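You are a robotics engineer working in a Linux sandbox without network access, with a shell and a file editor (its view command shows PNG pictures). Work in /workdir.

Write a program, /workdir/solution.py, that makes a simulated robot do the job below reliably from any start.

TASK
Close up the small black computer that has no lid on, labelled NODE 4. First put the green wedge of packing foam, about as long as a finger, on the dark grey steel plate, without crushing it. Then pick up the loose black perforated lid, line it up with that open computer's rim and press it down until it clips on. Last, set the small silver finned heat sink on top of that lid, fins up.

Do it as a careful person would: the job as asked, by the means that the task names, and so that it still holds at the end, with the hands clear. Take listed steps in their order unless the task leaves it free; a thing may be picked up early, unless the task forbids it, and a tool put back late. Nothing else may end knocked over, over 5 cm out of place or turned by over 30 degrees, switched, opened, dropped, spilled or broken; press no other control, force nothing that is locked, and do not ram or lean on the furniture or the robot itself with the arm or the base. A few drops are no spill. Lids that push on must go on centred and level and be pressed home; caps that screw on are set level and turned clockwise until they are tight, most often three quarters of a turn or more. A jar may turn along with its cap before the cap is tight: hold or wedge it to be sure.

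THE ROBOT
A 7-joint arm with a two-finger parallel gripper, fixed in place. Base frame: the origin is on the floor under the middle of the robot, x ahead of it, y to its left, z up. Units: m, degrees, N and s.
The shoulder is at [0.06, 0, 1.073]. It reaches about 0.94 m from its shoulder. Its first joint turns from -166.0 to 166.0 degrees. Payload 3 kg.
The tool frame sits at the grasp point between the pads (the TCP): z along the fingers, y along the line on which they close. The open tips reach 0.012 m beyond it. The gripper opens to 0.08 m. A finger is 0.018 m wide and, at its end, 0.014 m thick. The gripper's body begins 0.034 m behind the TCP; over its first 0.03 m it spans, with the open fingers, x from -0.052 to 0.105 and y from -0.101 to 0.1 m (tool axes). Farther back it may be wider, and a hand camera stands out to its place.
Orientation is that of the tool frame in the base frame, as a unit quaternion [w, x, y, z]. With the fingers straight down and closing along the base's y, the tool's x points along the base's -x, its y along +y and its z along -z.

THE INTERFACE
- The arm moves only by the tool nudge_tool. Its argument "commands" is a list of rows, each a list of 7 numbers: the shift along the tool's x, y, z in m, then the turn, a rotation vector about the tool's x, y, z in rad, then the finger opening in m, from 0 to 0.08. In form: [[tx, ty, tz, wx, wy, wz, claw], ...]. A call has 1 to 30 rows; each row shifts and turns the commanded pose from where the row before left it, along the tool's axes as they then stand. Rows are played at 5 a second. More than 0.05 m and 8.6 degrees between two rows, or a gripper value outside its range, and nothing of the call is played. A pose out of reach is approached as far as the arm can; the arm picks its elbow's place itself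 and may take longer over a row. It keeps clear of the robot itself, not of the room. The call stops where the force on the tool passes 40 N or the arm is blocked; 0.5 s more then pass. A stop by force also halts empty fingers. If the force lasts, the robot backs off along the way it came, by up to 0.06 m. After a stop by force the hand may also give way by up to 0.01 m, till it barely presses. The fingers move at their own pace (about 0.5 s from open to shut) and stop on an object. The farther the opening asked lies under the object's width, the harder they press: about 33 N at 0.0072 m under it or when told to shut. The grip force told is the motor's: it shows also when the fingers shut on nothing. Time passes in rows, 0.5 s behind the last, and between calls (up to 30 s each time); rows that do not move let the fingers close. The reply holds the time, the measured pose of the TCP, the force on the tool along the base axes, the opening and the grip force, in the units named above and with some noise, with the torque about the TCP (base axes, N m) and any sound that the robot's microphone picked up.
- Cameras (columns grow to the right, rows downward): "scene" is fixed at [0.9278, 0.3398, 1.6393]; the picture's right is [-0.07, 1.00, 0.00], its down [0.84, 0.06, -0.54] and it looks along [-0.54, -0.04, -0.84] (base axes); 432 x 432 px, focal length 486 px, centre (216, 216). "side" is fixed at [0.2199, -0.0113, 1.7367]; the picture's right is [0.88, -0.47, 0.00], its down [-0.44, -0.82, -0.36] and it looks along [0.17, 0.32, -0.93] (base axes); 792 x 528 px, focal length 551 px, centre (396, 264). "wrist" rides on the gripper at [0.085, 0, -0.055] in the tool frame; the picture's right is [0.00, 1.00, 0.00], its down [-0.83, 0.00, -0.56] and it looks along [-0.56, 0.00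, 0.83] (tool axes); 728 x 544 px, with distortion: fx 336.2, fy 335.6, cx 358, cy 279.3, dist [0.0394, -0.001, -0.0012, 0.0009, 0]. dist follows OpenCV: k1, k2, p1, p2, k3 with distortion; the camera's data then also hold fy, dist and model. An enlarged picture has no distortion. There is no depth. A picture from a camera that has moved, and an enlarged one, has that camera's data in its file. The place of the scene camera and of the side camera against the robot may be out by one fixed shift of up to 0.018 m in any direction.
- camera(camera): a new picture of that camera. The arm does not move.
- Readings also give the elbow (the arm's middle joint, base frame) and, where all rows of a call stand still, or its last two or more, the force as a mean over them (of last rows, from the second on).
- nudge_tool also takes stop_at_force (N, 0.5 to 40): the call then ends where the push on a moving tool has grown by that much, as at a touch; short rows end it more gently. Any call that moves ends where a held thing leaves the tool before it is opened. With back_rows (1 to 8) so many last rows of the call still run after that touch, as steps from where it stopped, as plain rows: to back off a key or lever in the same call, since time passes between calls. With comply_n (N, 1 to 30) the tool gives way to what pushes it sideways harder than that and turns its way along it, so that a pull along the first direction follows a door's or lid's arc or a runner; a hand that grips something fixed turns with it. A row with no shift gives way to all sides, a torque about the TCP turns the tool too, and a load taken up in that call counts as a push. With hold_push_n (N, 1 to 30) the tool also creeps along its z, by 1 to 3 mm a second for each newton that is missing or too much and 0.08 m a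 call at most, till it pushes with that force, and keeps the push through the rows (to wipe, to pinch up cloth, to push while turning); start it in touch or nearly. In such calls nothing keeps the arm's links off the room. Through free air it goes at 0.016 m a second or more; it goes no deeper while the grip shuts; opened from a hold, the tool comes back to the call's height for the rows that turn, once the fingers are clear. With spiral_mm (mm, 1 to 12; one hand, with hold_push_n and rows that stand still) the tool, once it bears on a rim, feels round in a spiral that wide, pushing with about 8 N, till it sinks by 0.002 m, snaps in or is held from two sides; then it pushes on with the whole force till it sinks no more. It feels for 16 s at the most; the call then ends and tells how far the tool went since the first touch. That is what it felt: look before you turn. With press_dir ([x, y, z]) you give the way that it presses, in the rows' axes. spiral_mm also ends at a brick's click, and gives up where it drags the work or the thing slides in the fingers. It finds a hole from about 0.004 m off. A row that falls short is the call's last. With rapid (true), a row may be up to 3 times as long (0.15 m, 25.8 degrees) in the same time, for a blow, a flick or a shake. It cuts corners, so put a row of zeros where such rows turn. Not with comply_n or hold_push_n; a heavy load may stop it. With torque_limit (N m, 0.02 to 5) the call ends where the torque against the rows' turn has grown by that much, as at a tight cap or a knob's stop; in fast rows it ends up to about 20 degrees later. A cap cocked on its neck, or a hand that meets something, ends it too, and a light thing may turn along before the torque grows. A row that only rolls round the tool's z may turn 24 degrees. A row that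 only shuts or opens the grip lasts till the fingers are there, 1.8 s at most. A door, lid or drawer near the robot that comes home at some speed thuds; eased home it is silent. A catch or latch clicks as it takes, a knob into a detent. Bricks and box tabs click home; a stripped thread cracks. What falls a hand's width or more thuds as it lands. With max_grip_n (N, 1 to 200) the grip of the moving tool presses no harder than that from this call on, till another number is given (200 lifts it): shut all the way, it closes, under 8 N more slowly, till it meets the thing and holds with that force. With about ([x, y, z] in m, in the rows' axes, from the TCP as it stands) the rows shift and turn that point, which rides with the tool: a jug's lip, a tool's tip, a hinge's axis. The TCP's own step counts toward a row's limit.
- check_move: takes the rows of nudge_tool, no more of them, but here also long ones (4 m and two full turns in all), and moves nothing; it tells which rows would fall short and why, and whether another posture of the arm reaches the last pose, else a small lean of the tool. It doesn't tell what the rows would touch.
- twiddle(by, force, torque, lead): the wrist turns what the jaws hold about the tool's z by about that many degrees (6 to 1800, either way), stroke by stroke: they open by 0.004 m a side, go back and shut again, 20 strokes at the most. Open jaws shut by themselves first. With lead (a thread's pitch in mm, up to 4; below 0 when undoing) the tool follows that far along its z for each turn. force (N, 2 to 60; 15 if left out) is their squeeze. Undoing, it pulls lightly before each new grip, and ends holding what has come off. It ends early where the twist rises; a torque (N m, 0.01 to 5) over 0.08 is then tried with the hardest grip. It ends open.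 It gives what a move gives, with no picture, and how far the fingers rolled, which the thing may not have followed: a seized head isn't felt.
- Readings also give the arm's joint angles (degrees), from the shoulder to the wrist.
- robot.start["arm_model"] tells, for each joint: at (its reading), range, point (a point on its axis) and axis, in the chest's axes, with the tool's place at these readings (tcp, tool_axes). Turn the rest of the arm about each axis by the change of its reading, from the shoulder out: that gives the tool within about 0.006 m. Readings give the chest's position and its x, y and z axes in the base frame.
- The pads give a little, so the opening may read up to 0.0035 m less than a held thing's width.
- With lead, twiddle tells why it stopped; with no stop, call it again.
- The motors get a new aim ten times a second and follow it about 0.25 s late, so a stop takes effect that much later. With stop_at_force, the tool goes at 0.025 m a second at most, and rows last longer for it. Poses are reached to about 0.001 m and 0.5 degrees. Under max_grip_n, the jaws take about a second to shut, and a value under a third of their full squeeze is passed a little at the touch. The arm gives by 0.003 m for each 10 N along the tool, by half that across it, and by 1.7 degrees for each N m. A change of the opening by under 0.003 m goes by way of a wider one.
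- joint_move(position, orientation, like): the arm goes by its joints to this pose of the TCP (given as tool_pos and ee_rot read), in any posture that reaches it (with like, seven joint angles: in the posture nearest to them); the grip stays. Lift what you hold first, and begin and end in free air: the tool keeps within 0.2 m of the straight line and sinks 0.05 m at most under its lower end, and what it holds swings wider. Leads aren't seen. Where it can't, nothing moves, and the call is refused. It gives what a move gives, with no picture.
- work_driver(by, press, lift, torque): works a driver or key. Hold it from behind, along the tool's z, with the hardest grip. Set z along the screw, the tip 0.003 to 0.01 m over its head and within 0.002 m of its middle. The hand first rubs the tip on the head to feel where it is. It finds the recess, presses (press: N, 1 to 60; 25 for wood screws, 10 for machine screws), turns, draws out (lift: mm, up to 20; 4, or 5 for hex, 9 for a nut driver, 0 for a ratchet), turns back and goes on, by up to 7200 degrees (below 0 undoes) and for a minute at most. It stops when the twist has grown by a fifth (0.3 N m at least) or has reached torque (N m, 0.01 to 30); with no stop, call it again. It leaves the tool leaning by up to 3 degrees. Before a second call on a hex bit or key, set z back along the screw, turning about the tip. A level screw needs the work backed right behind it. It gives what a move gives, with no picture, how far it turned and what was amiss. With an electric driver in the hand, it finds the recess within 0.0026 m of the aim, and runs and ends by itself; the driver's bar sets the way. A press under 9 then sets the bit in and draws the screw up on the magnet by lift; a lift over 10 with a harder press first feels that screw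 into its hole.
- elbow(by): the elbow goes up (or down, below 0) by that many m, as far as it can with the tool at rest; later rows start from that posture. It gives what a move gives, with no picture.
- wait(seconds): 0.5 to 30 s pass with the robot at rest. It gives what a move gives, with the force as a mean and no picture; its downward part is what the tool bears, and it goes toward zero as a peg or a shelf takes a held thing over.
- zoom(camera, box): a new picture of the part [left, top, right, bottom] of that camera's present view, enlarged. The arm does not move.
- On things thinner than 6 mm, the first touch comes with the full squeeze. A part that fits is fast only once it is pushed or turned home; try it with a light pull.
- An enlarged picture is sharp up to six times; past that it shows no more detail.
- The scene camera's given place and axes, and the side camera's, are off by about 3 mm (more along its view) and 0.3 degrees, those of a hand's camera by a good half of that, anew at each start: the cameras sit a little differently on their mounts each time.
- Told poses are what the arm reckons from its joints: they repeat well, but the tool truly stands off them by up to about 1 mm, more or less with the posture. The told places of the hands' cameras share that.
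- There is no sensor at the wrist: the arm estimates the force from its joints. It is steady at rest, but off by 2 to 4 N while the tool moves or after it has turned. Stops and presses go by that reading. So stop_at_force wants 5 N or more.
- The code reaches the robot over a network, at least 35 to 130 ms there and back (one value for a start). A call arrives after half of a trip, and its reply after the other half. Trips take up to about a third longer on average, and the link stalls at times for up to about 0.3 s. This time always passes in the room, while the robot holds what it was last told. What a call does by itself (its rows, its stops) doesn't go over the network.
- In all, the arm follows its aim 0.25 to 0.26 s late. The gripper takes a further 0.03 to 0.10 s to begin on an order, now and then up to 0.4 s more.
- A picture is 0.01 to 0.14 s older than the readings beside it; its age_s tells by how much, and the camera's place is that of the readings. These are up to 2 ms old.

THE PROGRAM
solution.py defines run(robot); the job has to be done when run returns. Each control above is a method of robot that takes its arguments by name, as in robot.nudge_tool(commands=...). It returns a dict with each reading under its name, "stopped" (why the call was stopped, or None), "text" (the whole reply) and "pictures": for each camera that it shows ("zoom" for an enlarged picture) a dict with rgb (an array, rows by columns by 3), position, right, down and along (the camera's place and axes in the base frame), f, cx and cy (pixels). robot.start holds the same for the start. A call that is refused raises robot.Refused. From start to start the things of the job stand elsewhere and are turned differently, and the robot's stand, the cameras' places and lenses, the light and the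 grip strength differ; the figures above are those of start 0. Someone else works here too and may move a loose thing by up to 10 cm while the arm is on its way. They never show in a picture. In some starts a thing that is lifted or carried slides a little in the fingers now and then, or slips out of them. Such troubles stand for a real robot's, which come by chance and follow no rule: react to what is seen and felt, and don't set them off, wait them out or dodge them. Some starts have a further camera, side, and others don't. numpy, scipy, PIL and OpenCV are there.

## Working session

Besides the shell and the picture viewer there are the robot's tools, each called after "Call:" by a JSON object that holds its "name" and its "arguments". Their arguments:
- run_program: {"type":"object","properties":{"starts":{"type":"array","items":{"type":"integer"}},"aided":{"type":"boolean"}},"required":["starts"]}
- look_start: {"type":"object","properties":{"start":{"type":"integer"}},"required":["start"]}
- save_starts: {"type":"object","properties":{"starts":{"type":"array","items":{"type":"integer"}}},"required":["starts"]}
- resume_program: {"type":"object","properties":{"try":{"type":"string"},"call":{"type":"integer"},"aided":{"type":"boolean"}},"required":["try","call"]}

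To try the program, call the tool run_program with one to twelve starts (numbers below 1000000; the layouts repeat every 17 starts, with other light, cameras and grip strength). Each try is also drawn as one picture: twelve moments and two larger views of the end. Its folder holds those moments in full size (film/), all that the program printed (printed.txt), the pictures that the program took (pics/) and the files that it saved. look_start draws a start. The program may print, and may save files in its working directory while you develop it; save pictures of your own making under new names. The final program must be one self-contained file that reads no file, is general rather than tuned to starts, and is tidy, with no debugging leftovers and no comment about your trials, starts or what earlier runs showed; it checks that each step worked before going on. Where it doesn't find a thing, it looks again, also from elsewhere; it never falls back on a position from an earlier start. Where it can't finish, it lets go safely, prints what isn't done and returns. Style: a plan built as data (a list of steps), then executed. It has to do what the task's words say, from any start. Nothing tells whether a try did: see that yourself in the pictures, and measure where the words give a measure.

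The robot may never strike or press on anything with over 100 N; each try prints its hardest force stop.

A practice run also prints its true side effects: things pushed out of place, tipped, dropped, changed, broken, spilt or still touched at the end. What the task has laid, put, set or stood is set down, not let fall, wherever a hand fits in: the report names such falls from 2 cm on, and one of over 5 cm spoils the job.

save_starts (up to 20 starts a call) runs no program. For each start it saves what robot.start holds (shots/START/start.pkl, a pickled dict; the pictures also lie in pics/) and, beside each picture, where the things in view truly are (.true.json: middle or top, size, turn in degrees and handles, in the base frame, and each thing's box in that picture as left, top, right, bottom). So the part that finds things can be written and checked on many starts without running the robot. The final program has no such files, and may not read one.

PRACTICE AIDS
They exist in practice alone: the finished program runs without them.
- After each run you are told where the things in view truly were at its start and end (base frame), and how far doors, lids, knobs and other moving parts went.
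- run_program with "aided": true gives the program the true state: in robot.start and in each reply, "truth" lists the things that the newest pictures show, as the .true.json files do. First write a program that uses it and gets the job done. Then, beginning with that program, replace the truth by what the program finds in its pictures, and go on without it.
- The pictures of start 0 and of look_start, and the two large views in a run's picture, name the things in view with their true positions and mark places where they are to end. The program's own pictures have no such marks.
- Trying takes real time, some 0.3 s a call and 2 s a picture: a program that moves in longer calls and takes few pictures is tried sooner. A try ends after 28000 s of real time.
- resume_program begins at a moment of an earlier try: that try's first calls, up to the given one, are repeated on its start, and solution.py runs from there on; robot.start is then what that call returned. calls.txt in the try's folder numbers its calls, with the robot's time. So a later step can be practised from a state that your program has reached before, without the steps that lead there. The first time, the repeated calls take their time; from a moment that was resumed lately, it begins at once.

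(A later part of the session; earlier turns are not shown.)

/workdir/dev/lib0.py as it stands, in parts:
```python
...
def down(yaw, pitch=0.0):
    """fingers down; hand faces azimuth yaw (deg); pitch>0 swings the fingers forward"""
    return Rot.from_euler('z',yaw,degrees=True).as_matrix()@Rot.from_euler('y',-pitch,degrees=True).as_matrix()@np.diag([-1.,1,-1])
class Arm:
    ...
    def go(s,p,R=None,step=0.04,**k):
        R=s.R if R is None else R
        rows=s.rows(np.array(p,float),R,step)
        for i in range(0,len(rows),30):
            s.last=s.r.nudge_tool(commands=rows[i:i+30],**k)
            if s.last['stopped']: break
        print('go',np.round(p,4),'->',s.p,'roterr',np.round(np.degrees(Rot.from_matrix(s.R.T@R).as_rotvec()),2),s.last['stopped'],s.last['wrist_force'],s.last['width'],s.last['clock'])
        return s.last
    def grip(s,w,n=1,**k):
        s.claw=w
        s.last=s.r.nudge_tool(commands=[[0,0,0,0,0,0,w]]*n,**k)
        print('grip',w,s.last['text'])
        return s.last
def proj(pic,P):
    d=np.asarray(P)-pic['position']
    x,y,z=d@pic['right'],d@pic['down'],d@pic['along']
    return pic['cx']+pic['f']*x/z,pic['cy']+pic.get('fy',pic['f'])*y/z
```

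View /workdir/pics/a.png

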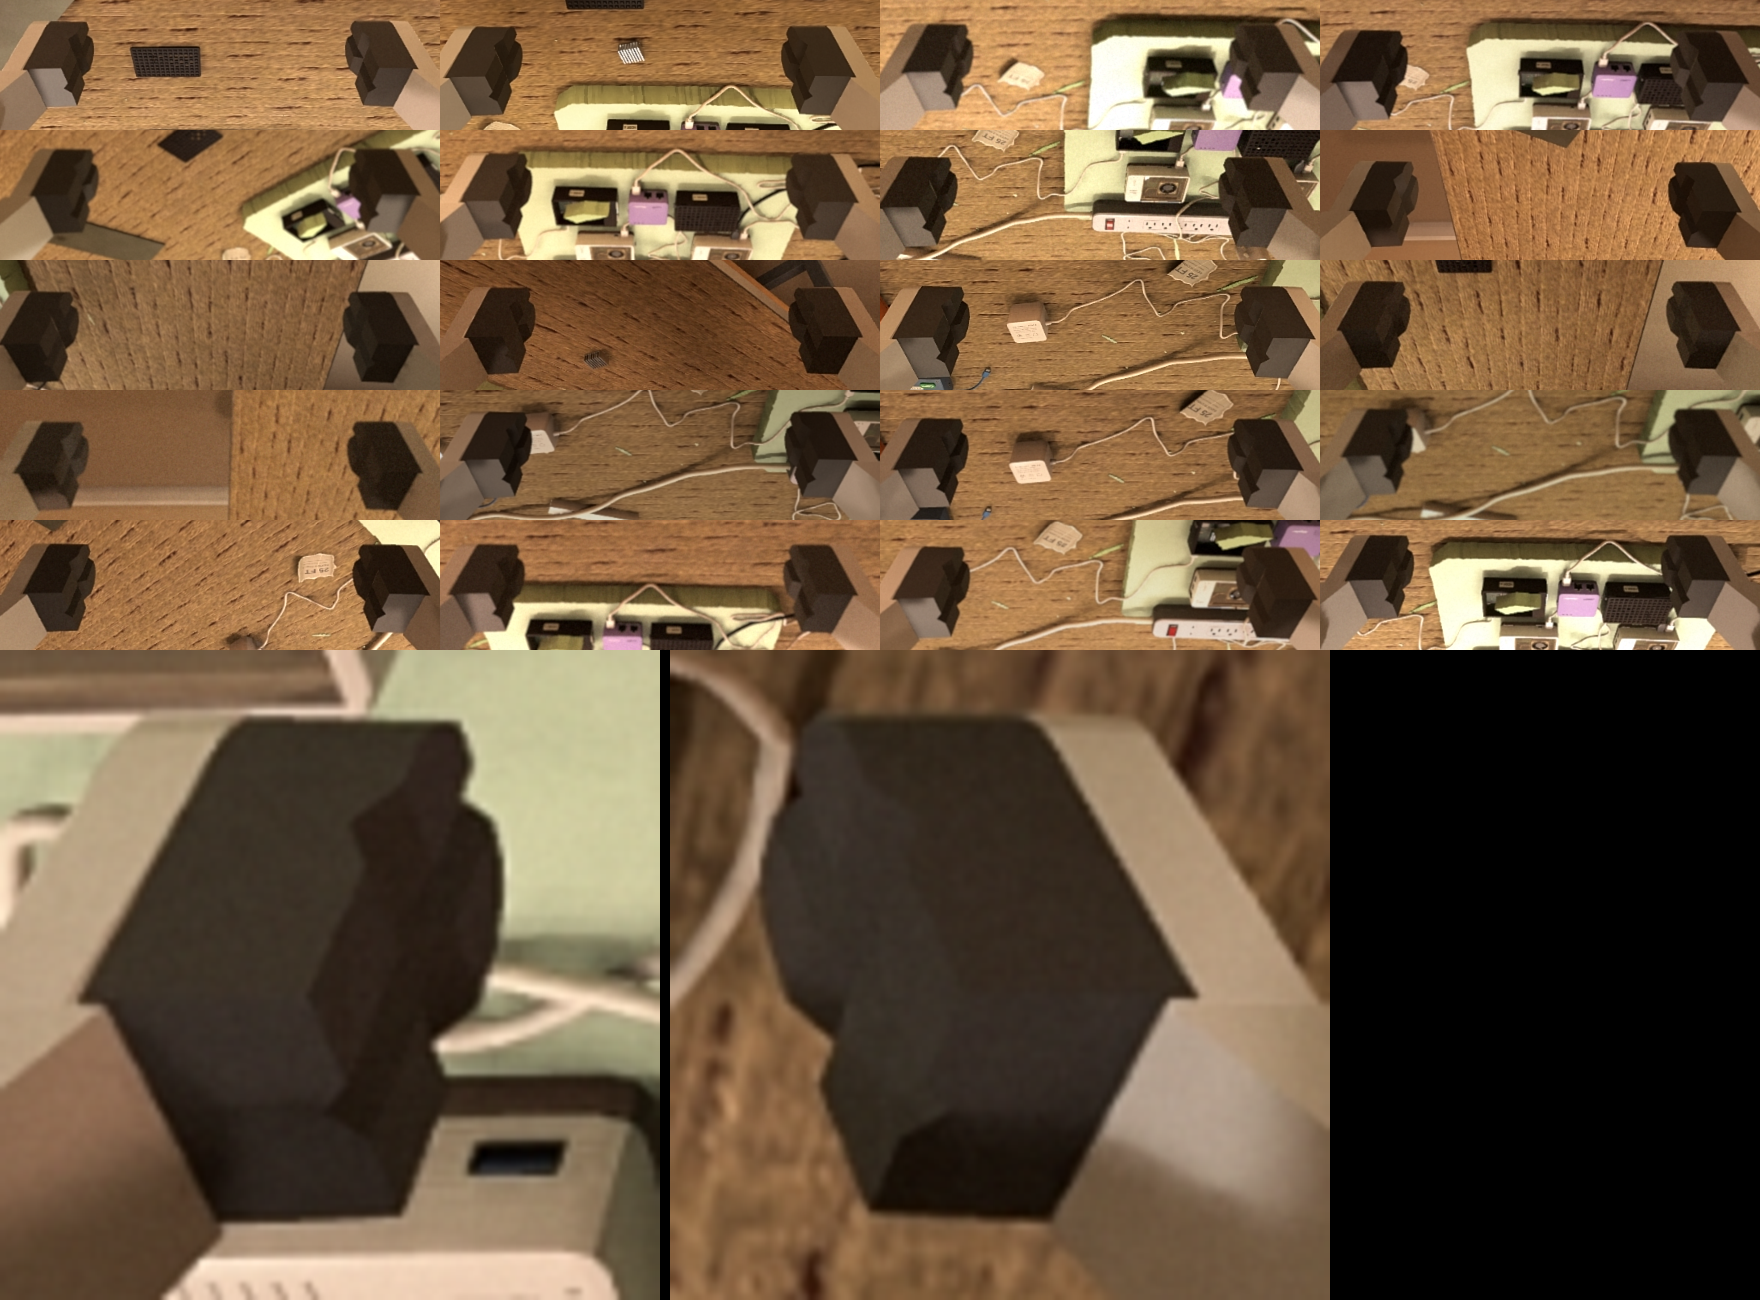

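```bash
cd /workdir && sed -e "s/        print('go'.*/        s.note('go',p)/; s/        print('grip'.*/        s.note('grip',None)/" dev/lib0.py > solution.py; cat >> solution.py <<'E'
import json
N={'W':'foam wedge','L':'black computer lid','C':'studded computer','H':'heat sink','P':'steel plate'}
class Lost(Exception): pass
def run(robot):
    a=Arm(robot)
    S={}; LOG=open('log.txt','w'); PICS=[]
    def log(*x): print(*x,file=LOG,flush=True)
    def upd(r):
        ch=[]
        for k in 'WCLHP':
            c=[t for t in r['truth'] if t['name']==N[k]]
            if k=='L': c=[t for t in c if not (abs(t['centre'][2]-0.831)<0.002 and 0.15<np.linalg.norm(np.array(t['centre'][:2])-S['C'][:2])<0.22)]
            if k=='C': c=[t for t in c if np.linalg.norm(np.array(t['centre'][:2])-S.get('C',S['W'])[:2])<0.13]
            if not c: continue
            t=c[0]; v=np.array([*t['centre'],t['yaw'],t['tilt']])
            if k not in S or np.abs(v-S[k]).max()>1e-4: ch.append(f"{k}={v.tolist()}")
            if k in S and k!=a.held and np.linalg.norm(v[:3]-S[k][:3])>0.008: print('MOVED',k,r.get('clock'),(v-S[k]).round(3))
            S[k]=v
        return ch
    def note(what,p):
        r=a.last
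        ex=[l[:90] for l in r['text'].split('\n') if l.split(':')[0] not in ('clock','tool_pos','ee_rot','wrist_force','ft_torque','width','gripper_force','joint angles','elbow','chest position','chest axes','mean force',"joints allow a turn about the tool's z of")]
        log(r['clock'],what,r['tool_pos'],'w',r['width'],r['gripper_force'],'q',[round(x) for x in r['joint angles']],ex,*upd(r))
        if a.held and a.claw==0 and r['width']<0.004: raise Lost
    a.note=note; a.held=None
    def keep(tag,r):
        log('snap',tag,*upd(r))
        PICS.append(dict(tag=tag,p=a.last['tool_pos'],q=a.last['ee_rot'],w=a.last['width'],S={k:v.tolist() for k,v in S.items()})); json.dump(PICS,open('pics.json','w'))
    def snap(tag): keep(tag,robot.camera(camera='wrist'))
    keep('scene',robot.camera(camera='scene')); log(list(robot.start['pictures']))
    u,v=proj(robot.start['pictures']['scene'],S['H'][:3]); u,v=np.clip([u,v],36,395)
    keep('sinkzoom',robot.zoom(camera='scene',box=[int(u-36),int(v-36),int(u+36),int(v+36)]))
    def az(p): return np.degrees(np.arctan2(p[1],p[0]-0.06))
    def near(y,ref,sym): return ref+((y-ref+sym/2)%sym-sym/2)
    def travel(p,yaw,R=None):
        R=down(yaw) if R is None else R
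        if not a.held and abs(a.last['joint angles'][0]-az(a.p))>35 and np.linalg.norm(p-a.p)>0.12:
            a.go(a.p+[0,0,0.05])
            x,y,z,w=Rot.from_matrix(R).as_quat()
            try:
                a.last=robot.joint_move(position=list(map(float,p+[0,0,0.05])),orientation=[float(w),float(x),float(y),float(z)],like=[float(az(p)),20,0,110,0,50,float(az(p)-yaw)]); note('jm',0)
            except robot.Refused as e: log('refused',e)
        a.go(p,R,step=0.035)
    def wpose():
        w=S['W']; y=w[3]+214
        c,s=np.cos(np.radians(w[3]+91)),np.sin(np.radians(w[3]+91))
        return np.array([w[0]-0.002*c+0.010*s,w[1]-0.002*s-0.010*c,w[2]+0.0085]),y
    def wedge():
        a.claw=0.05
        for h in (0.07,0.025):
            p,y=wpose(); y=near(y,az(p)+45,180)
            travel(p+[0,0,h],y); snap('W')
        p,_=wpose()
        a.go(p,down(y),stop_at_force=7); a.held='W'; a.grip(0,max_grip_n=4)
        a.go([p[0],p[1],0.875],step=0.015); snap('Wheld')
        P=S['P']; y=az(P)+45
        travel(np.array([P[0],P[1],0.87]),y); snap('P')
        P=S['P']; a.go([P[0],P[1],0.8055],down(y),stop_at_force=7); a.grip(0.05); a.go(a.p+[0,0,0.08]); a.held=None; snap('Wplate')
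    def lid():
        a.claw=0.08
        for h in (0.08,0.025):
            L=S['L']; y=near(L[3],az(L)+45,180)
            travel(np.array([L[0],L[1],0.792+h]),y); snap('L')
        L=S['L']; a.go([L[0],L[1],0.785],down(y),stop_at_force=6); a.held='L'; a.grip(0,max_grip_n=40)
        a.go(a.p+[0,0,0.07],step=0.015); snap('Lheld')
        C=S['C']; y=near(C[3],az(C)+45,180)
        travel(np.array([C[0],C[1],0.862]),y); snap('LC')
        for i in range(2):
            d=S['C'][:2]-S['L'][:2]
            a.go([*(a.p[:2]+d),0.85],down(near(S['C'][3],y,180)))
        a.last=robot.nudge_tool(commands=[[0,0,0.002,0,0,0,0]]*8,stop_at_force=6); note('touch',0)
        a.last=robot.nudge_tool(commands=[[0,0,0,0,0,0,0]]*6,hold_push_n=24); note('press',0)
        a.last=robot.nudge_tool(commands=[[0,0,0,0,0,0,0]]*6,hold_push_n=2); note('unload',0)
        a.grip(0.08); a.go(a.p+[0,0,0.06]); a.held=None; snap('closed')
    def sink():
        a.claw=0.06
        for h in (0.08,0.025):
            H=S['H']; y=near(H[3],az(H)+30,90)
            r=np.hypot(H[0]-0.06,H[1]); lean=max(0,(r-0.795)/0.207)
            R=Rot.from_rotvec(lean*np.array([H[1],0.06-H[0],0])/r).as_matrix()@down(y)
            travel(np.array([H[0],H[1],0.794+h]),y,R); snap('H')
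        H=S['H']; a.go([H[0],H[1],0.794],R,stop_at_force=7); a.held='H'; a.grip(0,max_grip_n=25)
        a.go(a.p+[0,0,0.07],step=0.015); snap('Hheld')
        C=S['C']; y=near(C[3],az(C)+45,180)
        travel(np.array([C[0],C[1],0.865]),y); snap('HC')
        a.go([C[0],C[1],0.84],down(y),stop_at_force=6); a.grip(0.06); a.go(a.p+[0,0,0.07]); a.held=None; snap('end')
    for k,f in (('W',wedge),('L',lid),('H',sink)):
        for t in range(3):
            try: f(); break
            except Lost:
                p=a.p; c=a.last['clock']; a.claw=0.08; a.go([p[0],p[1],0.93]); snap('lost'+k); a.held=None
                print('LOST',k,c,p,S[k],'C',S['C'][:2])
                if S[k][4]>3 or S[k][2]>0.8: break
        if k=='L' and S['L'][2]<0.828: break
    p=a.p; d=p-[0.06,0,0]; d[2]=0; d/=np.linalg.norm(d)
    a.go([p[0],p[1],1.0]); a.go(np.array([0.06,0,1.1])+d*0.45,down(az(p)+120,30)); snap('park')
E
cp solution.py dev/aided2.py
```

```text
(no output)
```

Call:
{"name": "run_program", "arguments": {"starts": [5,6,8,10,11,12,13,14,15,16,17,18], "aided": true}}

```text
start 5: the program ran to its end; ended at 73 s after 60 calls; force stops 0; side effects: none; picture: runs/006_start5/film.png
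truly, at the start (base frame, m): foam wedge middle [0.796, 0.14, 0.835], turned -91.0 degrees; steel plate middle [0.528, -0.33, 0.782], turned 46.0 degrees; studded computer middle [0.81, 0.133, 0.817], turned 87.0 degrees; heat sink middle [0.436, 0.379, 0.785], turned -73.0 degrees; black computer lid middle [0.53, 0.1, 0.782], turned -90.0 degrees; router power plug middle [0.772, 0.209, 0.813], turned -92.0 degrees; thin foam sliver middle [0.67, 0.485, 0.781], turned -90.0 degrees
truly, at the end (base frame, m): foam wedge middle [0.525, -0.337, 0.794], turned 156.0 degrees; steel plate middle [0.528, -0.33, 0.782], turned 46.0 degrees; studded computer middle [0.81, 0.134, 0.817], turned 87.0 degrees; heat sink middle [0.811, 0.134, 0.838], turned -93.0 degrees; black computer lid middle [0.81, 0.134, 0.831], turned -94.0 degrees; router power plug middle [0.772, 0.209, 0.813], turned -92.0 degrees; mini router middle [0.811, 0.227, 0.817], turned -92.0 degrees
truly, parts that move: node 2 cooling fan turns from 0 (shut) to 360 (open) degrees: -0 at the start, -0 to -0 on the way, -0 at the end; node 4 power button slides from 0 (shut) to 1 (open) mm: -0 at the start, -0 to -0 on the way, -0 at the end; router reset button slides from 0 (shut) to 1 (open) mm: -0 at the start, -0 to -0 on the way, -0 at the end; node 3 power button slides from 0 (shut) to 1 (open) mm: -0 at the start, -0 to -0 on the way, -0 at the end
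LOST L 30.8 [0.5297 0.0999 0.8622] [  0.523   0.1     0.782 -90.      0.   ] C [0.81  0.133]

start 6: the program ran to its end; ended at 56 s after 51 calls; force stops 0; side effects: none; picture: runs/006_start6/film.png
truly, at the start (base frame, m): foam wedge middle [0.696, 0.34, 0.835], turned -91.0 degrees; steel plate middle [0.335, 0.125, 0.782], turned 120.0 degrees; studded computer middle [0.71, 0.333, 0.817], turned 87.0 degrees; heat sink middle [0.584, 0.537, 0.785], turned -51.0 degrees; black computer lid middle [0.43, 0.3, 0.782], turned -90.0 degrees; router power plug middle [0.672, 0.41, 0.813], turned -92.0 degrees; adapter lead plug middle [0.751, 0.296, 0.813], turned 87.0 degrees; mini router middle [0.711, 0.427, 0.817], turned -92.0 degrees
truly, at the end (base frame, m): foam wedge middle [0.342, 0.126, 0.794], turned -144.0 degrees; steel plate middle [0.335, 0.125, 0.782], turned 120.0 degrees; studded computer middle [0.711, 0.333, 0.817], turned 87.0 degrees; heat sink middle [0.71, 0.334, 0.838], turned -3.0 degrees; black computer lid middle [0.711, 0.333, 0.83], turned -93.0 degrees; router power plug middle [0.672, 0.41, 0.813], turned -92.0 degrees; adapter lead plug middle [0.752, 0.297, 0.813], turned 87.0 degrees; mini router middle [0.711, 0.427, 0.817], turned -92.0 degrees; torn card scrap middle [0.758, 0.096, 0.783], its own corners [[0.752, 0.134, 0.783], [0.721, 0.09, 0.791], [0.769, 0.061, 0.786], [0.798, 0.104, 0.784]], 100% lying open
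truly, parts that move: node 2 cooling fan turns from 0 (shut) to 360 (open) degrees: -0 at the start, -0 to -0 on the way, -0 at the end; node 4 power button slides from 0 (shut) to 1 (open) mm: -0 at the start, -0 to -0 on the way, -0 at the end; router reset button slides from 0 (shut) to 1 (open) mm: -0 at the start, -0 to -0 on the way, -0 at the end; node 3 power button slides from 0 (shut) to 1 (open) mm: -0 at the start, -0 to -0 on the way, -0 at the end

start 8: the program ran to its end; ended at 63 s after 53 calls; force stops 1, the hardest at 40 N; side effects: none; picture: runs/006_start8/film.png
truly, at the start (base frame, m): foam wedge middle [0.39, -0.696, 0.835], turned 179.0 degrees; steel plate middle [0.151, -0.26, 0.782], turned -87.0 degrees; studded computer middle [0.383, -0.71, 0.817], turned -3.0 degrees; heat sink middle [0.289, -0.546, 0.785], turned -177.0 degrees; black computer lid middle [0.35, -0.43, 0.782], turned -180.0 degrees; router power plug middle [0.46, -0.672, 0.813], turned 178.0 degrees; router reset button middle [0.447, -0.718, 0.819], slid to -0.0 (shut 0.0, open 0.001); mini router middle [0.477, -0.711, 0.817], turned 178.0 degrees; node 3 power button middle [0.518, -0.7, 0.82], slid to -0.0 (shut 0.0, open 0.001); adapter lead plug middle [0.346, -0.751, 0.813], turned -3.0 degrees; black computer lid middle [0.565, -0.72, 0.831], turned -2.0 degrees; studded computer middle [0.565, -0.72, 0.817], turned -2.0 degrees
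truly, at the end (base frame, m): foam wedge middle [0.152, -0.268, 0.794], turned 120.0 degrees; steel plate middle [0.151, -0.26, 0.782], turned -87.0 degrees; studded computer middle [0.383, -0.71, 0.817], turned -3.0 degrees; heat sink middle [0.383, -0.71, 0.838], turned 177.0 degrees; black computer lid middle [0.383, -0.71, 0.831], turned 177.0 degrees; foam crumb middle [0.279, -0.523, 0.781], turned 143.0 degrees; router power plug middle [0.46, -0.672, 0.813], turned 178.0 degrees
truly, parts that move: router reset button slides from 0 (shut) to 1 (open) mm: -0 at the start, -0 to -0 on the way, -0 at the end; node 3 power button slides from 0 (shut) to 1 (open) mm: -0 at the start, -0 to -0 on the way, -0 at the end; node 2 cooling fan turns from 0 (shut) to 360 (open) degrees: -0 at the start, -0 to -0 on the way, -0 at the end; node 4 power button slides from 0 (shut) to 1 (open) mm: -0 at the start, -0 to -0 on the way, -0 at the end

start 10: the program ran to its end; ended at 60 s after 51 calls; force stops 0; side effects: none; picture: runs/006_start10/film.png
truly, at the start (base frame, m): foam wedge middle [0.696, 0.29, 0.835], turned -91.0 degrees; steel plate middle [0.424, -0.003, 0.782], turned 10.0 degrees; studded computer middle [0.71, 0.283, 0.817], turned 87.0 degrees; heat sink middle [0.394, 0.618, 0.785], turned 154.0 degrees; black computer lid middle [0.43, 0.25, 0.782], turned -90.0 degrees; torn card scrap middle [0.758, 0.046, 0.783], its own corners [[0.752, 0.084, 0.783], [0.721, 0.04, 0.791], [0.769, 0.011, 0.786], [0.798, 0.054, 0.784]], 100% lying open
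truly, at the end (base frame, m): foam wedge middle [0.434, -0.002, 0.794], turned -169.0 degrees; steel plate middle [0.424, -0.003, 0.782], turned 10.0 degrees; studded computer middle [0.71, 0.283, 0.817], turned 87.0 degrees; heat sink middle [0.711, 0.283, 0.838], turned 177.0 degrees; black computer lid middle [0.71, 0.283, 0.831], turned -93.0 degrees; router power plug middle [0.672, 0.36, 0.813], turned -92.0 degrees; adapter lead plug middle [0.751, 0.247, 0.813], turned 87.0 degrees; mini router middle [0.711, 0.377, 0.817], turned -92.0 degrees; torn card scrap middle [0.758, 0.046, 0.783], its own corners [[0.752, 0.084, 0.783], [0.721, 0.04, 0.791], [0.769, 0.011, 0.786], [0.798, 0.054, 0.784]], 100% lying open
truly, parts that move: node 4 power button slides from 0 (shut) to 1 (open) mm: -0 at the start, -0 to -0 on the way, -0 at the end; node 2 cooling fan turns from 0 (shut) to 360 (open) degrees: -0 at the start, -0 to -0 on the way, -0 at the end; router reset button slides from 0 (shut) to 1 (open) mm: -0 at the start, -0 to -0 on the way, -0 at the end; node 3 power button slides from 0 (shut) to 1 (open) mm: -0 at the start, -0 to -0 on the way, -0 at the end
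MOVED H 43.1 [ -0.042  -0.029   0.    -11.      0.   ]

start 11: the program ran to its end; ended at 70 s after 62 calls; force stops 0; side effects: none; picture: runs/006_start11/film.png
truly, at the start (base frame, m): foam wedge middle [0.39, -0.696, 0.835], turned 179.0 degrees; steel plate middle [-0.004, -0.581, 0.782], turned -158.0 degrees; studded computer middle [0.383, -0.71, 0.817], turned -3.0 degrees; heat sink middle [0.282, -0.487, 0.785], turned 48.0 degrees; black computer lid middle [0.35, -0.43, 0.782], turned -180.0 degrees; node 4 power button middle [0.336, -0.689, 0.82], slid to -0.0 (shut 0.0, open 0.001)
truly, at the end (base frame, m): foam wedge middle [-0.004, -0.591, 0.794], turned 95.0 degrees; steel plate middle [-0.004, -0.581, 0.782], turned -158.0 degrees; studded computer middle [0.383, -0.71, 0.817], turned -3.0 degrees; heat sink middle [0.384, -0.709, 0.838], turned 87.0 degrees; black computer lid middle [0.383, -0.71, 0.831], turned 177.0 degrees; foam crumb middle [0.279, -0.523, 0.781], turned 143.0 degrees; foam crumb middle [0.202, -0.588, 0.781], turned 131.0 degrees; router power plug middle [0.46, -0.672, 0.813], turned 178.0 degrees
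truly, parts that move: node 4 power button slides from 0 (shut) to 1 (open) mm: -0 at the start, -0 to -0 on the way, -0 at the end; node 2 cooling fan turns from 0 (shut) to 360 (open) degrees: -0 at the start, -0 to -0 on the way, -0 at the end; router reset button slides from 0 (shut) to 1 (open) mm: -0 at the start, -0 to -0 on the way, -0 at the end; node 3 power button slides from 0 (shut) to 1 (open) mm: -0 at the start, -0 to -0 on the way, -0 at the end
LOST W 14.7 [-0.0039 -0.5806  0.8688] [ 4.20e-02 -5.95e-01  7.94e-01  1.06e+02  0.00e+00] C [ 0.383 -0.71 ]

start 12: the program ran to its end; ended at 64 s after 51 calls; force stops 0; side effects: none; picture: runs/006_start12/film.png
truly, at the start (base frame, m): foam wedge middle [0.31, 0.746, 0.835], turned -1.0 degrees; steel plate middle [0.51, 0.39, 0.782], turned 23.0 degrees; studded computer middle [0.317, 0.76, 0.817], turned 177.0 degrees; heat sink middle [0.18, 0.483, 0.785], turned -61.0 degrees; black computer lid middle [0.35, 0.48, 0.782], turned 0.0 degrees
truly, at the end (base frame, m): foam wedge middle [0.504, 0.384, 0.794], turned 53.0 degrees; steel plate middle [0.51, 0.39, 0.782], turned 23.0 degrees; studded computer middle [0.317, 0.76, 0.817], turned 177.0 degrees; heat sink middle [0.318, 0.761, 0.838], turned -2.0 degrees; black computer lid middle [0.317, 0.76, 0.831], turned -3.0 degrees; router power plug middle [0.24, 0.722, 0.813], turned -2.0 degrees; mini router middle [0.223, 0.761, 0.817], turned -2.0 degrees; black computer lid middle [0.135, 0.77, 0.831], turned 178.0 degrees; thin foam sliver middle [-0.035, 0.619, 0.781], turned 0.0 degrees
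truly, parts that move: node 2 cooling fan turns from 0 (shut) to 360 (open) degrees: -0 at the start, -0 to -0 on the way, -0 at the end; router reset button slides from 0 (shut) to 1 (open) mm: -0 at the start, -0 to -0 on the way, -0 at the end; node 4 power button slides from 0 (shut) to 1 (open) mm: -0 at the start, -0 to -0 on the way, -0 at the end; node 3 power button slides from 0 (shut) to 1 (open) mm: -0 at the start, -0 to -0 on the way, -0 at the end

start 13: the program ran to its end; ended at 76 s after 62 calls; force stops 0; side effects: none; picture: runs/006_start13/film.png
truly, at the start (base frame, m): foam wedge middle [0.746, 0.34, 0.835], turned -91.0 degrees; steel plate middle [0.36, 0.045, 0.782], turned 139.0 degrees; studded computer middle [0.76, 0.333, 0.817], turned 87.0 degrees; heat sink middle [0.493, 0.588, 0.785], turned 90.0 degrees; black computer lid middle [0.48, 0.3, 0.782], turned -90.0 degrees; torn card scrap middle [0.808, 0.096, 0.783], its own corners [[0.802, 0.134, 0.783], [0.771, 0.09, 0.791], [0.819, 0.061, 0.786], [0.848, 0.104, 0.784]], 100% lying open; node 4 power button middle [0.739, 0.286, 0.82], slid to -0.0 (shut 0.0, open 0.001); dark foam shaving middle [0.841, 0.171, 0.781], turned -90.0 degrees; adapter lead middle [0.882, 0.105, 0.793]; adapter lead plug middle [0.801, 0.296, 0.813], turned 87.0 degrees
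truly, at the end (base frame, m): foam wedge middle [0.369, 0.047, 0.794], turned -161.0 degrees; steel plate middle [0.36, 0.045, 0.782], turned 139.0 degrees; studded computer middle [0.76, 0.332, 0.817], turned 87.0 degrees; heat sink middle [0.761, 0.332, 0.838], turned 87.0 degrees; black computer lid middle [0.76, 0.332, 0.831], turned -93.0 degrees; router power plug middle [0.723, 0.41, 0.813], turned -92.0 degrees
truly, parts that move: node 4 power button slides from 0 (shut) to 1 (open) mm: -0 at the start, -0 to -0 on the way, -0 at the end; router reset button slides from 0 (shut) to 1 (open) mm: -0 at the start, -0 to -0 on the way, -0 at the end; node 3 power button slides from 0 (shut) to 1 (open) mm: -0 at the start, -0 to -0 on the way, -0 at the end; node 2 cooling fan turns from 0 (shut) to 360 (open) degrees: -0 at the start, -0 to -0 on the way, -0 at the end
LOST W 15.7 [0.3576 0.0472 0.8717] [ 4.60e-01  1.08e-01  7.94e-01 -1.15e+02  0.00e+00] C [0.76  0.333]

start 14: the program ran to its end; ended at 75 s after 62 calls; force stops 1, the hardest at 40 N; side effects: none; picture: runs/006_start14/film.png
truly, at the start (base frame, m): foam wedge middle [0.696, 0.34, 0.835], turned -91.0 degrees; steel plate middle [0.49, 0.022, 0.782], turned -90.0 degrees; studded computer middle [0.71, 0.333, 0.817], turned 87.0 degrees; heat sink middle [0.426, 0.208, 0.785], turned 4.0 degrees; black computer lid middle [0.43, 0.3, 0.782], turned -90.0 degrees; torn card scrap middle [0.758, 0.096, 0.783], its own corners [[0.752, 0.134, 0.783], [0.721, 0.09, 0.791], [0.769, 0.061, 0.786], [0.798, 0.104, 0.784]], 100% lying open
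truly, at the end (base frame, m): foam wedge middle [0.5, 0.023, 0.794], turned -168.0 degrees; steel plate middle [0.49, 0.022, 0.782], turned -90.0 degrees; studded computer middle [0.707, 0.332, 0.817], turned 87.0 degrees; heat sink middle [0.707, 0.332, 0.838], turned -4.0 degrees; black computer lid middle [0.707, 0.332, 0.831], turned -94.0 degrees; router power plug middle [0.672, 0.41, 0.813], turned -92.0 degrees; adapter lead plug middle [0.748, 0.296, 0.813], turned 87.0 degrees; mini router middle [0.711, 0.427, 0.817], turned -92.0 degrees; torn card scrap middle [0.758, 0.096, 0.783], its own corners [[0.752, 0.134, 0.783], [0.721, 0.09, 0.791], [0.769, 0.061, 0.786], [0.798, 0.104, 0.784]], 100% lying open
truly, parts that move: node 4 power button slides from 0 (shut) to 1 (open) mm: -0 at the start, -0 to -0 on the way, -0 at the end; node 2 cooling fan turns from 0 (shut) to 360 (open) degrees: -0 at the start, -0 to -0 on the way, -0 at the end; router reset button slides from 0 (shut) to 1 (open) mm: -0 at the start, -0 to -0 on the way, -0 at the end; node 3 power button slides from 0 (shut) to 1 (open) mm: -0 at the start, -0 to -0 on the way, -0 at the end
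MOVED H 45.1 [-5.7e-02 -6.0e-03  0.0e+00  9.0e+00  0.0e+00]
LOST H 53.8 [0.7065 0.3309 0.8632] [ 0.366  0.202  0.785 13.     0.   ] C [0.707 0.333]

start 15: the program ran to its end; ended at 36 s after 30 calls; force stops 0; side effects: none; picture: runs/006_start15/film.png
truly, at the start (base frame, m): foam wedge middle [0.696, 0.34, 0.835], turned -91.0 degrees; steel plate middle [0.466, -0.007, 0.782], turned -159.0 degrees; studded computer middle [0.71, 0.333, 0.817], turned 87.0 degrees; heat sink middle [0.578, 0.379, 0.785], turned -94.0 degrees; black computer lid middle [0.43, 0.3, 0.782], turned -90.0 degrees; torn card scrap middle [0.758, 0.096, 0.783], its own corners [[0.752, 0.134, 0.783], [0.721, 0.09, 0.791], [0.769, 0.061, 0.786], [0.798, 0.104, 0.784]], 100% lying open; node 4 power button middle [0.689, 0.286, 0.82], slid to -0.0 (shut 0.0, open 0.001); memory card middle [0.708, 0.291, 0.809], turned 177.0 degrees; dark foam shaving middle [0.791, 0.171, 0.781], turned -90.0 degrees; adapter lead middle [0.832, 0.105, 0.793]; adapter lead plug middle [0.751, 0.296, 0.813], turned 87.0 degrees
truly, at the end (base frame, m): foam wedge middle [0.474, -0.008, 0.794], turned -169.0 degrees; steel plate middle [0.466, -0.007, 0.782], turned -159.0 degrees; studded computer middle [0.71, 0.333, 0.817], turned 87.0 degrees; heat sink middle [0.578, 0.379, 0.785], turned -94.0 degrees; black computer lid middle [0.62, 0.324, 0.798], turned -92.0 degrees; router power plug middle [0.672, 0.409, 0.813], turned -92.0 degrees; adapter lead plug middle [0.75, 0.296, 0.813], turned 87.0 degrees; mini router middle [0.711, 0.427, 0.817], turned -92.0 degrees
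truly, parts that move: node 4 power button slides from 0 (shut) to 1 (open) mm: -0 at the start, -0 to -0 on the way, -0 at the end; router reset button slides from 0 (shut) to 1 (open) mm: -0 at the start, -0 to -0 on the way, -0 at the end; node 2 cooling fan turns from 0 (shut) to 360 (open) degrees: -0 at the start, -0 to -0 on the way, -0 at the end; node 3 power button slides from 0 (shut) to 1 (open) mm: -0 at the start, -0 to -0 on the way, -0 at the end
LOST L 31.2 [0.65   0.3253 0.8617] [  0.62    0.324   0.798 -92.     30.   ] C [0.71  0.333]

start 16: the program ran to its end; ended at 63 s after 51 calls; force stops 0; side effects: none; picture: runs/006_start16/film.png
truly, at the start (base frame, m): foam wedge middle [0.535, 0.591, 0.835], turned -46.0 degrees; steel plate middle [0.542, 0.123, 0.782], turned 42.0 degrees; studded computer middle [0.55, 0.596, 0.817], turned 132.0 degrees; heat sink middle [0.173, 0.393, 0.785], turned -114.0 degrees; black computer lid middle [0.375, 0.375, 0.782], turned -45.0 degrees; router power plug middle [0.468, 0.624, 0.813], turned -47.0 degrees; router reset button middle [0.51, 0.647, 0.819], slid to -0.0 (shut 0.0, open 0.001); mini router middle [0.484, 0.663, 0.817], turned -47.0 degrees
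truly, at the end (base frame, m): foam wedge middle [0.55, 0.124, 0.794], turned -154.0 degrees; steel plate middle [0.542, 0.123, 0.782], turned 42.0 degrees; studded computer middle [0.549, 0.596, 0.817], turned 132.0 degrees; heat sink middle [0.55, 0.597, 0.838], turned -48.0 degrees; black computer lid middle [0.549, 0.596, 0.831], turned -48.0 degrees; router power plug middle [0.469, 0.624, 0.813], turned -47.0 degrees; mini router middle [0.484, 0.663, 0.817], turned -47.0 degrees
truly, parts that move: router reset button slides from 0 (shut) to 1 (open) mm: -0 at the start, -0 to -0 on the way, -0 at the end; node 2 cooling fan turns from 0 (shut) to 360 (open) degrees: -0 at the start, -0 to -0 on the way, -0 at the end; node 4 power button slides from 0 (shut) to 1 (open) mm: -0 at the start, -0 to -0 on the way, -0 at the end; node 3 power button slides from 0 (shut) to 1 (open) mm: -0 at the start, -0 to -0 on the way, -0 at the end

start 17: the program ran to its end; ended at 59 s after 51 calls; force stops 0; side effects: none; picture: runs/006_start17/film.png
truly, at the start (base frame, m): foam wedge middle [0.696, 0.34, 0.835], turned -91.0 degrees; steel plate middle [0.358, 0.086, 0.782], turned 51.0 degrees; studded computer middle [0.71, 0.333, 0.817], turned 87.0 degrees; heat sink middle [0.399, 0.565, 0.785], turned -2.0 degrees; black computer lid middle [0.43, 0.3, 0.782], turned -90.0 degrees
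truly, at the end (base frame, m): foam wedge middle [0.368, 0.087, 0.794], turned -152.0 degrees; steel plate middle [0.358, 0.086, 0.782], turned 51.0 degrees; studded computer middle [0.706, 0.334, 0.817], turned 87.0 degrees; heat sink middle [0.706, 0.334, 0.838], turned -3.0 degrees; black computer lid middle [0.706, 0.334, 0.831], turned -93.0 degrees; router power plug middle [0.672, 0.41, 0.813], turned -92.0 degrees; adapter lead plug middle [0.747, 0.297, 0.813], turned 87.0 degrees; mini router middle [0.711, 0.427, 0.817], turned -92.0 degrees; torn card scrap middle [0.758, 0.096, 0.783], its own corners [[0.752, 0.134, 0.783], [0.721, 0.09, 0.791], [0.769, 0.061, 0.786], [0.798, 0.104, 0.784]], 100% lying open
truly, parts that move: node 2 cooling fan turns from 0 (shut) to 360 (open) degrees: -0 at the start, -0 to -0 on the way, -0 at the end; node 4 power button slides from 0 (shut) to 1 (open) mm: -0 at the start, -0 to -0 on the way, -0 at the end; router reset button slides from 0 (shut) to 1 (open) mm: -0 at the start, -0 to -0 on the way, -0 at the end; node 3 power button slides from 0 (shut) to 1 (open) mm: -0 at the start, -0 to -0 on the way, -0 at the end

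start 18: the program ran to its end; ended at 58 s after 51 calls; force stops 0; side effects: none; picture: runs/006_start18/film.png
truly, at the start (base frame, m): foam wedge middle [0.696, 0.34, 0.835], turned -91.0 degrees; steel plate middle [0.384, 0.023, 0.782], turned -177.0 degrees; studded computer middle [0.71, 0.333, 0.817], turned 87.0 degrees; heat sink middle [0.543, 0.328, 0.785], turned 105.0 degrees; black computer lid middle [0.43, 0.3, 0.782], turned -90.0 degrees; adapter lead plug middle [0.751, 0.296, 0.813], turned 87.0 degrees; router power plug middle [0.672, 0.41, 0.813], turned -92.0 degrees; torn card scrap middle [0.758, 0.096, 0.783], its own corners [[0.752, 0.134, 0.783], [0.721, 0.09, 0.791], [0.769, 0.061, 0.786], [0.798, 0.104, 0.784]], 100% lying open
truly, at the end (base frame, m): foam wedge middle [0.393, 0.023, 0.794], turned -164.0 degrees; steel plate middle [0.384, 0.023, 0.782], turned -177.0 degrees; studded computer middle [0.71, 0.334, 0.817], turned 87.0 degrees; heat sink middle [0.71, 0.334, 0.838], turned 87.0 degrees; black computer lid middle [0.71, 0.334, 0.831], turned -93.0 degrees; router power plug middle [0.672, 0.41, 0.813], turned -92.0 degrees; adapter lead plug middle [0.75, 0.297, 0.813], turned 87.0 degrees; mini router middle [0.711, 0.427, 0.817], turned -92.0 degrees
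truly, parts that move: node 3 power button slides from 0 (shut) to 1 (open) mm: -0 at the start, -0 to -0 on the way, -0 at the end; node 2 cooling fan turns from 0 (shut) to 360 (open) degrees: -0 at the start, -0 to -0 on the way, -0 at the end; node 4 power button slides from 0 (shut) to 1 (open) mm: -0 at the start, -0 to -0 on the way, -0 at the end; router reset button slides from 0 (shut) to 1 (open) mm: -0 at the start, -0 to -0 on the way, -0 at the end
```

```bash
cd /workdir/runs; echo S8; grep -v '^snap' 006_start8/log.txt | sed -n 1,20p | cut -c1-230; echo S11; sed -n 8,18p 006_start11/log.txt | cut -c1-200; echo S13;  sed -n 8,17p 006_start13/log.txt | cut -c1-200; echo S14; sed -n 18,48p 006_start14/log.txt | grep -v '^snap [A-Za-z]*$' | cut -c1-260; echo S5; sed -n 22,28p 006_start5/log.txt | cut -c1-230; echo S17; grep -A4 touch 006_start17/log.txt | cut -c1-260
```

```text
S8
['scene', 'wrist', 'side']
3.1 go [0.3804, -0.694, 0.9142] w 0.0499 0.0 q [-63, 50, -4, 66, 3, 64, -100] []
4.1 go [0.3791, -0.6935, 0.8687] w 0.0499 0.0 q [-63, 53, -4, 67, 4, 60, -100] []
5.9 go [0.38, -0.6942, 0.8433] w 0.0499 0.0 q [-63, 56, -4, 66, 4, 58, -100] []
9.3 grip [0.3802, -0.694, 0.8433] w 0.019 10.5 q [-63, 56, -4, 66, 4, 58, -100] [] W=[0.388, -0.697, 0.837, 179.0, 13.0]
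10.9 go [0.3804, -0.694, 0.8746] w 0.0174 3.0 q [-63, 53, -4, 67, 4, 60, -100] [] W=[0.388, -0.697, 0.866, 180.0, 12.0]
15.9 go [0.1494, -0.2608, 0.8709] w 0.0177 3.1 q [53, 56, -101, 172, 74, 58, -92] [] W=[0.151, -0.268, 0.863, 121.0, 12.0]
19.2 go [0.1518, -0.2605, 0.8061] w 0.0177 3.7 q [38, 49, -80, 168, 89, 48, -100] [] W=[0.153, -0.268, 0.797, 121.0, 7.0]
20.1 grip [0.1515, -0.2603, 0.8052] w 0.0497 0.0 q [38, 49, -80, 168, 90, 48, -101] [] W=[0.152, -0.268, 0.794, 120.0, 0.0]
21.1 go [0.1517, -0.2596, 0.8854] w 0.0497 0.1 q [56, 57, -106, 172, 70, 59, -90] []
22.1 go [0.1518, -0.2596, 0.9352] w 0.0796 0.1 q [60, 64, -117, 171, 60, 68, -86] []
26.7 jm [0.35, -0.4306, 0.9224] w 0.0796 0.0 q [-54, 8, -2, 133, 0, 39, -56] []
27.6 go [0.3504, -0.4297, 0.8711] w 0.0796 0.1 q [-54, 14, -2, 134, 1, 32, -57] []
28.7 go [0.3499, -0.4296, 0.8177] w 0.0796 0.0 q [-54, 22, -2, 133, 2, 25, -57] []
30.6 go [0.3495, -0.4295, 0.7925] w 0.0796 0.0 q [-54, 25, -2, 133, 2, 22, -57] ['stops so far: 1, the hardest at 40 N', 'stopped in row 1: the force on the tool passed its limit at 40 N (the readings are from af']
32.0 grip [0.3495, -0.4295, 0.7925] w 0.0658 37.3 q [-54, 25, -2, 133, 2, 22, -57] ['stops so far: 1, the hardest at 40 N'] L=[0.35, -0.429, 0.782, 180.0, 0.0]
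33.6 go [0.3496, -0.4294, 0.8625] w 0.0658 36.3 q [-53, 15, -3, 134, 1, 31, -57] ['stops so far: 1, the hardest at 40 N'] L=[0.35, -0.429, 0.852, 180.0, 0.0]
36.0 go [0.3834, -0.7103, 0.8619] w 0.0658 36.6 q [-63, 59, -4, 58, 4, 64, -64] ['stops so far: 1, the hardest at 40 N'] L=[0.384, -0.71, 0.852, 177.0, 0.0]
36.8 go [0.3824, -0.711, 0.8505] w 0.0658 37.2 q [-63, 59, -4, 59, 4, 62, -64] ['stops so far: 1, the hardest at 40 N'] L=[0.383, -0.711, 0.84, 177.0, 0.0]
37.5 go [0.3828, -0.7093, 0.8501] w 0.0658 36.7 q [-63, 59, -4, 59, 4, 62, -64] ['stops so far: 1, the hardest at 40 N'] L=[0.383, -0.709, 0.84, 177.0, 0.0]
S11
5.9 go [0.3794, -0.6942, 0.8437] w 0.0499 0.1 q [-67, 55, 3, 67, -3, 58, -97] []
9.2 grip [0.3796, -0.6941, 0.8438] w 0.0215 2.0 q [-67, 55, 3, 67, -3, 58, -97] [] W=[0.388, -0.696, 0.836, 179.0, 13.0]
10.9 go [0.3796, -0.6938, 0.8747] w 0.0191 2.7 q [-67, 53, 3, 67, -3, 60, -97] [] W=[0.388, -0.696, 0.867, 179.0, 13.0]
snap Wheld
14.7 go [-0.0039, -0.5806, 0.8688] w 0.0 17.8 q [-78, 24, -18, 120, 12, 38, -53] ['stopped in row 12: the held thing left the tool; the commanded pose is now the measured on'] W=[0.042, -0.595, 0.794,
15.6 go [-0.0041, -0.5801, 0.9302] w 0.08 0.1 q [-76, 17, -21, 119, 9, 45, -51] []
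snap lostW
17.0 go [0.0417, -0.5852, 0.8722] w 0.0612 0.1 q [-76, 24, -16, 119, 11, 38, -59] []
snap W
18.1 go [0.0409, -0.5844, 0.8275] w 0.0519 0.1 q [-77, 29, -15, 119, 13, 34, -61] []
snap W
S13
7.4 go [0.7443, 0.3294, 0.8418] w 0.05 0.1 q [15, 56, 16, 68, -15, 58, -90] []
10.0 grip [0.7443, 0.3295, 0.8419] w 0.0221 4.4 q [15, 56, 16, 68, -15, 58, -90] [] W=[0.746, 0.338, 0.838, -91.0, 19.0]
11.7 go [0.7444, 0.3296, 0.8755] w 0.02 2.0 q [15, 53, 16, 68, -15, 61, -91] [] W=[0.747, 0.338, 0.869, -92.0, 19.0]
snap Wheld
15.7 go [0.3576, 0.0472, 0.8717] w 0.0 23.7 q [3, -17, 8, 174, 6, 24, -49] ['stopped in row 14: the held thing left the tool; the commanded pose is now the measured on'] W=[0.46, 0.108, 0.794, -115.0,
17.5 go [0.3582, 0.0473, 0.9302] w 0.0799 0.0 q [3, -30, 7, 172, 6, 39, -49] []
snap lostW
19.6 go [0.4546, 0.0995, 0.8723] w 0.0529 0.0 q [10, -1, 4, 155, -1, 26, -84] []
snap W
21.5 go [0.4529, 0.1001, 0.8282] w 0.05 0.1 q [10, 7, 4, 155, -1, 18, -84] []
S14
22.9 go [0.4304, 0.3002, 0.8712] w 0.0799 0.1 q [19, 9, 19, 142, -6, 30, -47] []
24.1 go [0.4307, 0.3002, 0.8171] w 0.0799 0.1 q [21, 18, 16, 141, -13, 22, -42] []
26.2 go [0.4304, 0.2992, 0.7924] w 0.0799 0.0 q [23, 22, 14, 140, -16, 19, -40] ['stopped in row 1: the force on the tool changed by as much as was asked; the commanded pos']
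27.8 grip [0.43, 0.2998, 0.7922] w 0.0657 43.0 q [23, 22, 14, 140, -16, 19, -40] []
29.5 go [0.4295, 0.2995, 0.8629] w 0.0657 43.5 q [19, 10, 19, 142, -7, 28, -46] [] L=[0.43, 0.3, 0.853, -90.0, 0.0]
32.1 go [0.7107, 0.3338, 0.8619] w 0.0657 42.9 q [18, 47, 13, 80, -12, 54, -54] [] L=[0.711, 0.334, 0.852, -93.0, 0.0]
snap LC L=[0.71, 0.334, 0.851, -93.0, 0.0]
33.0 go [0.7106, 0.3319, 0.8491] w 0.0657 42.6 q [17, 48, 13, 81, -12, 52, -54] [] L=[0.711, 0.333, 0.839, -93.0, 0.0]
33.9 go [0.7095, 0.3319, 0.8504] w 0.0657 42.8 q [18, 48, 13, 80, -12, 53, -54] [] L=[0.71, 0.332, 0.841, -94.0, 0.0]
35.7 touch [0.7096, 0.3323, 0.842] w 0.0657 43.1 q [18, 49, 12, 80, -12, 52, -54] ['stopped in row 6: the force on the tool changed by as much as was asked; the commanded pos'] C=[0.71, 0.332, 0.817, 87.0, 0.0] L=[0.71, 0.333, 0.832, -94.0, 0.0]
37.5 press [0.7116, 0.3328, 0.8404] w 0.0657 42.6 q [18, 49, 12, 80, -12, 52, -53] ['heard: snap'] C=[0.712, 0.333, 0.816, 87.0, 0.0] L=[0.712, 0.333, 0.83, -94.0, 0.0]
39.4 unload [0.7102, 0.3323, 0.8407] w 0.0657 42.9 q [18, 49, 12, 80, -12, 52, -53] [] C=[0.71, 0.333, 0.817, 87.0, 0.0] L=[0.71, 0.333, 0.831, -93.0, 0.0]
40.4 grip [0.7096, 0.3322, 0.8397] w 0.0799 0.0 q [18, 49, 12, 80, -12, 52, -53] [] C=[0.707, 0.333, 0.817, 87.0, 0.0] L=[0.707, 0.333, 0.831, -94.0, 0.0]
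41.4 go [0.7094, 0.3318, 0.9] w 0.0799 0.1 q [17, 44, 13, 81, -11, 57, -54] []
44.0 go [0.426, 0.2077, 0.8755] w 0.0597 0.1 q [9, 1, 20, 153, -1, 26, -64] []
45.1 go [0.4257, 0.2086, 0.8191] w 0.0597 0.0 q [10, 11, 17, 152, -11, 18, -56] [] H=[0.369, 0.202, 0.785, 13.0, 0.0]
snap H H=[0.367, 0.202, 0.785, 13.0, 0.0]
48.1 go [0.3836, 0.2048, 0.8034] w 0.0597 0.1 q [12, 11, 17, 158, -13, 13, -52] ['stopped in row 2: the force on the tool changed by as much as was asked; the commanded pos'] H=[0.361, 0.202, 0.785, 13.0, 0.0]
49.4 grip [0.385, 0.2035, 0.8032] w 0.0422 0.1 q [12, 11, 17, 158, -13, 13, -52] ['stops so far: 1, the hardest at 40 N', 'stopped in row 1: the force on the tool passed its limit at 40 N (the readings are from af'] H=[0.366, 0.202, 0.785, 13.0, 0.0]
51.0 go [0.3853, 0.2043, 0.8736] w 0.0116 0.0 q [10, -4, 24, 159, 5, 25, -65] ['stops so far: 1, the hardest at 40 N']
53.8 go [0.7065, 0.3309, 0.8632] w 0.0 0.1 q [16, 47, 15, 81, -13, 54, -53] ['stops so far: 1, the hardest at 40 N']
54.8 go [0.7064, 0.3318, 0.9295] w 0.0799 0.1 q [15, 41, 16, 80, -12, 60, -54] ['stops so far: 1, the hardest at 40 N']
57.8 go [0.3656, 0.2025, 0.8748] w 0.0604 0.1 q [10, -8, 25, 162, 7, 25, -74] ['stops so far: 1, the hardest at 40 N']
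S5
27.3 go [0.529, 0.0995, 0.7923] w 0.0798 0.1 q [20, 22, -7, 140, 8, 19, -83] ['stopped in row 1: the force on the tool changed by as much as was asked; the commanded pos']
28.8 grip [0.5289, 0.0997, 0.7923] w 0.066 24.4 q [20, 22, -7, 140, 8, 19, -83] [] L=[0.529, 0.1, 0.782, -90.0, 0.0]
30.8 go [0.5297, 0.0999, 0.8622] w 0.0 18.7 q [21, 10, -9, 142, 3, 28, -80] ['stopped in row 5: the held thing left the tool; the commanded pose is now the measured one'] L=[0.523, 0.1, 0.782, -90.0, 0.0]
31.8 go [0.5294, 0.1, 0.9307] w 0.0801 0.1 q [21, 1, -9, 141, 0, 38, -78] []
snap lostL
33.1 go [0.5225, 0.0998, 0.8716] w 0.0801 0.0 q [21, 8, -8, 143, 2, 29, -80] []
snap L
S17
33.9 touch [0.7107, 0.3335, 0.8423] w 0.066 26.9 q [32, 48, -6, 80, 6, 52, -62] ['stopped in row 7: the force on the tool changed by as much as was asked; the commanded pos'] L=[0.711, 0.333, 0.832, -93.0, 0.0]
35.7 press [0.7117, 0.334, 0.8405] w 0.066 26.5 q [32, 49, -6, 80, 6, 52, -62] ['heard: snap'] C=[0.712, 0.334, 0.816, 87.0, 0.0] L=[0.712, 0.334, 0.83, -93.0, 0.0]
37.5 unload [0.71, 0.3337, 0.8408] w 0.066 26.7 q [32, 48, -6, 80, 6, 52, -62] [] C=[0.71, 0.334, 0.817, 87.0, 0.0] L=[0.71, 0.334, 0.831, -93.0, 0.0]
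38.4 grip [0.7097, 0.3337, 0.8385] w 0.0799 0.0 q [32, 49, -6, 80, 6, 52, -62] [] C=[0.706, 0.334, 0.817, 87.0, 0.0] L=[0.706, 0.334, 0.831, -93.0, 0.0]
39.6 go [0.7099, 0.3334, 0.8997] w 0.0799 0.2 q [32, 43, -6, 80, 5, 57, -62] []
```

```bash
cd /workdir
cat dev/lib0.py > solution.py; cat >> solution.py <<'E'
def run(robot):
    a=Arm(robot); a.claw=0.05
    out=[]
    for F in (2,3,4,6,10,20,200):
        r=robot.nudge_tool(commands=[[0,0,0,0,0,0,0]],max_grip_n=F)
        r2=robot.wait(seconds=1)
        print(F,r['clock'],r['width'],r['gripper_force'],r2['width'],r2['gripper_force'],r.get('heard'),[t for t in r2['truth'] if 'wedge' in t['name']])
    robot.camera(camera='wrist')
    r=robot.nudge_tool(commands=[[0,0,0,0,0,0,0.05]])
    r=robot.nudge_tool(commands=[[0,0,-0.03,0,0,0,0.05]])
    print([t for t in robot.camera(camera='wrist')['truth'] if 'wedge' in t['name']])
E
head -12 runs/003_start0/calls.txt
```

```text
1 3.4 s nudge_tool
2 5.4 s nudge_tool
3 6.2 s nudge_tool
4 7.0 s nudge_tool
5 7.8 s nudge_tool
6 8.5 s nudge_tool
7 9.3 s nudge_tool
8 9.4 s camera
9 12.2 s nudge_tool
10 12.3 s camera
11 14.9 s nudge_tool
12 15.0 s camera
```

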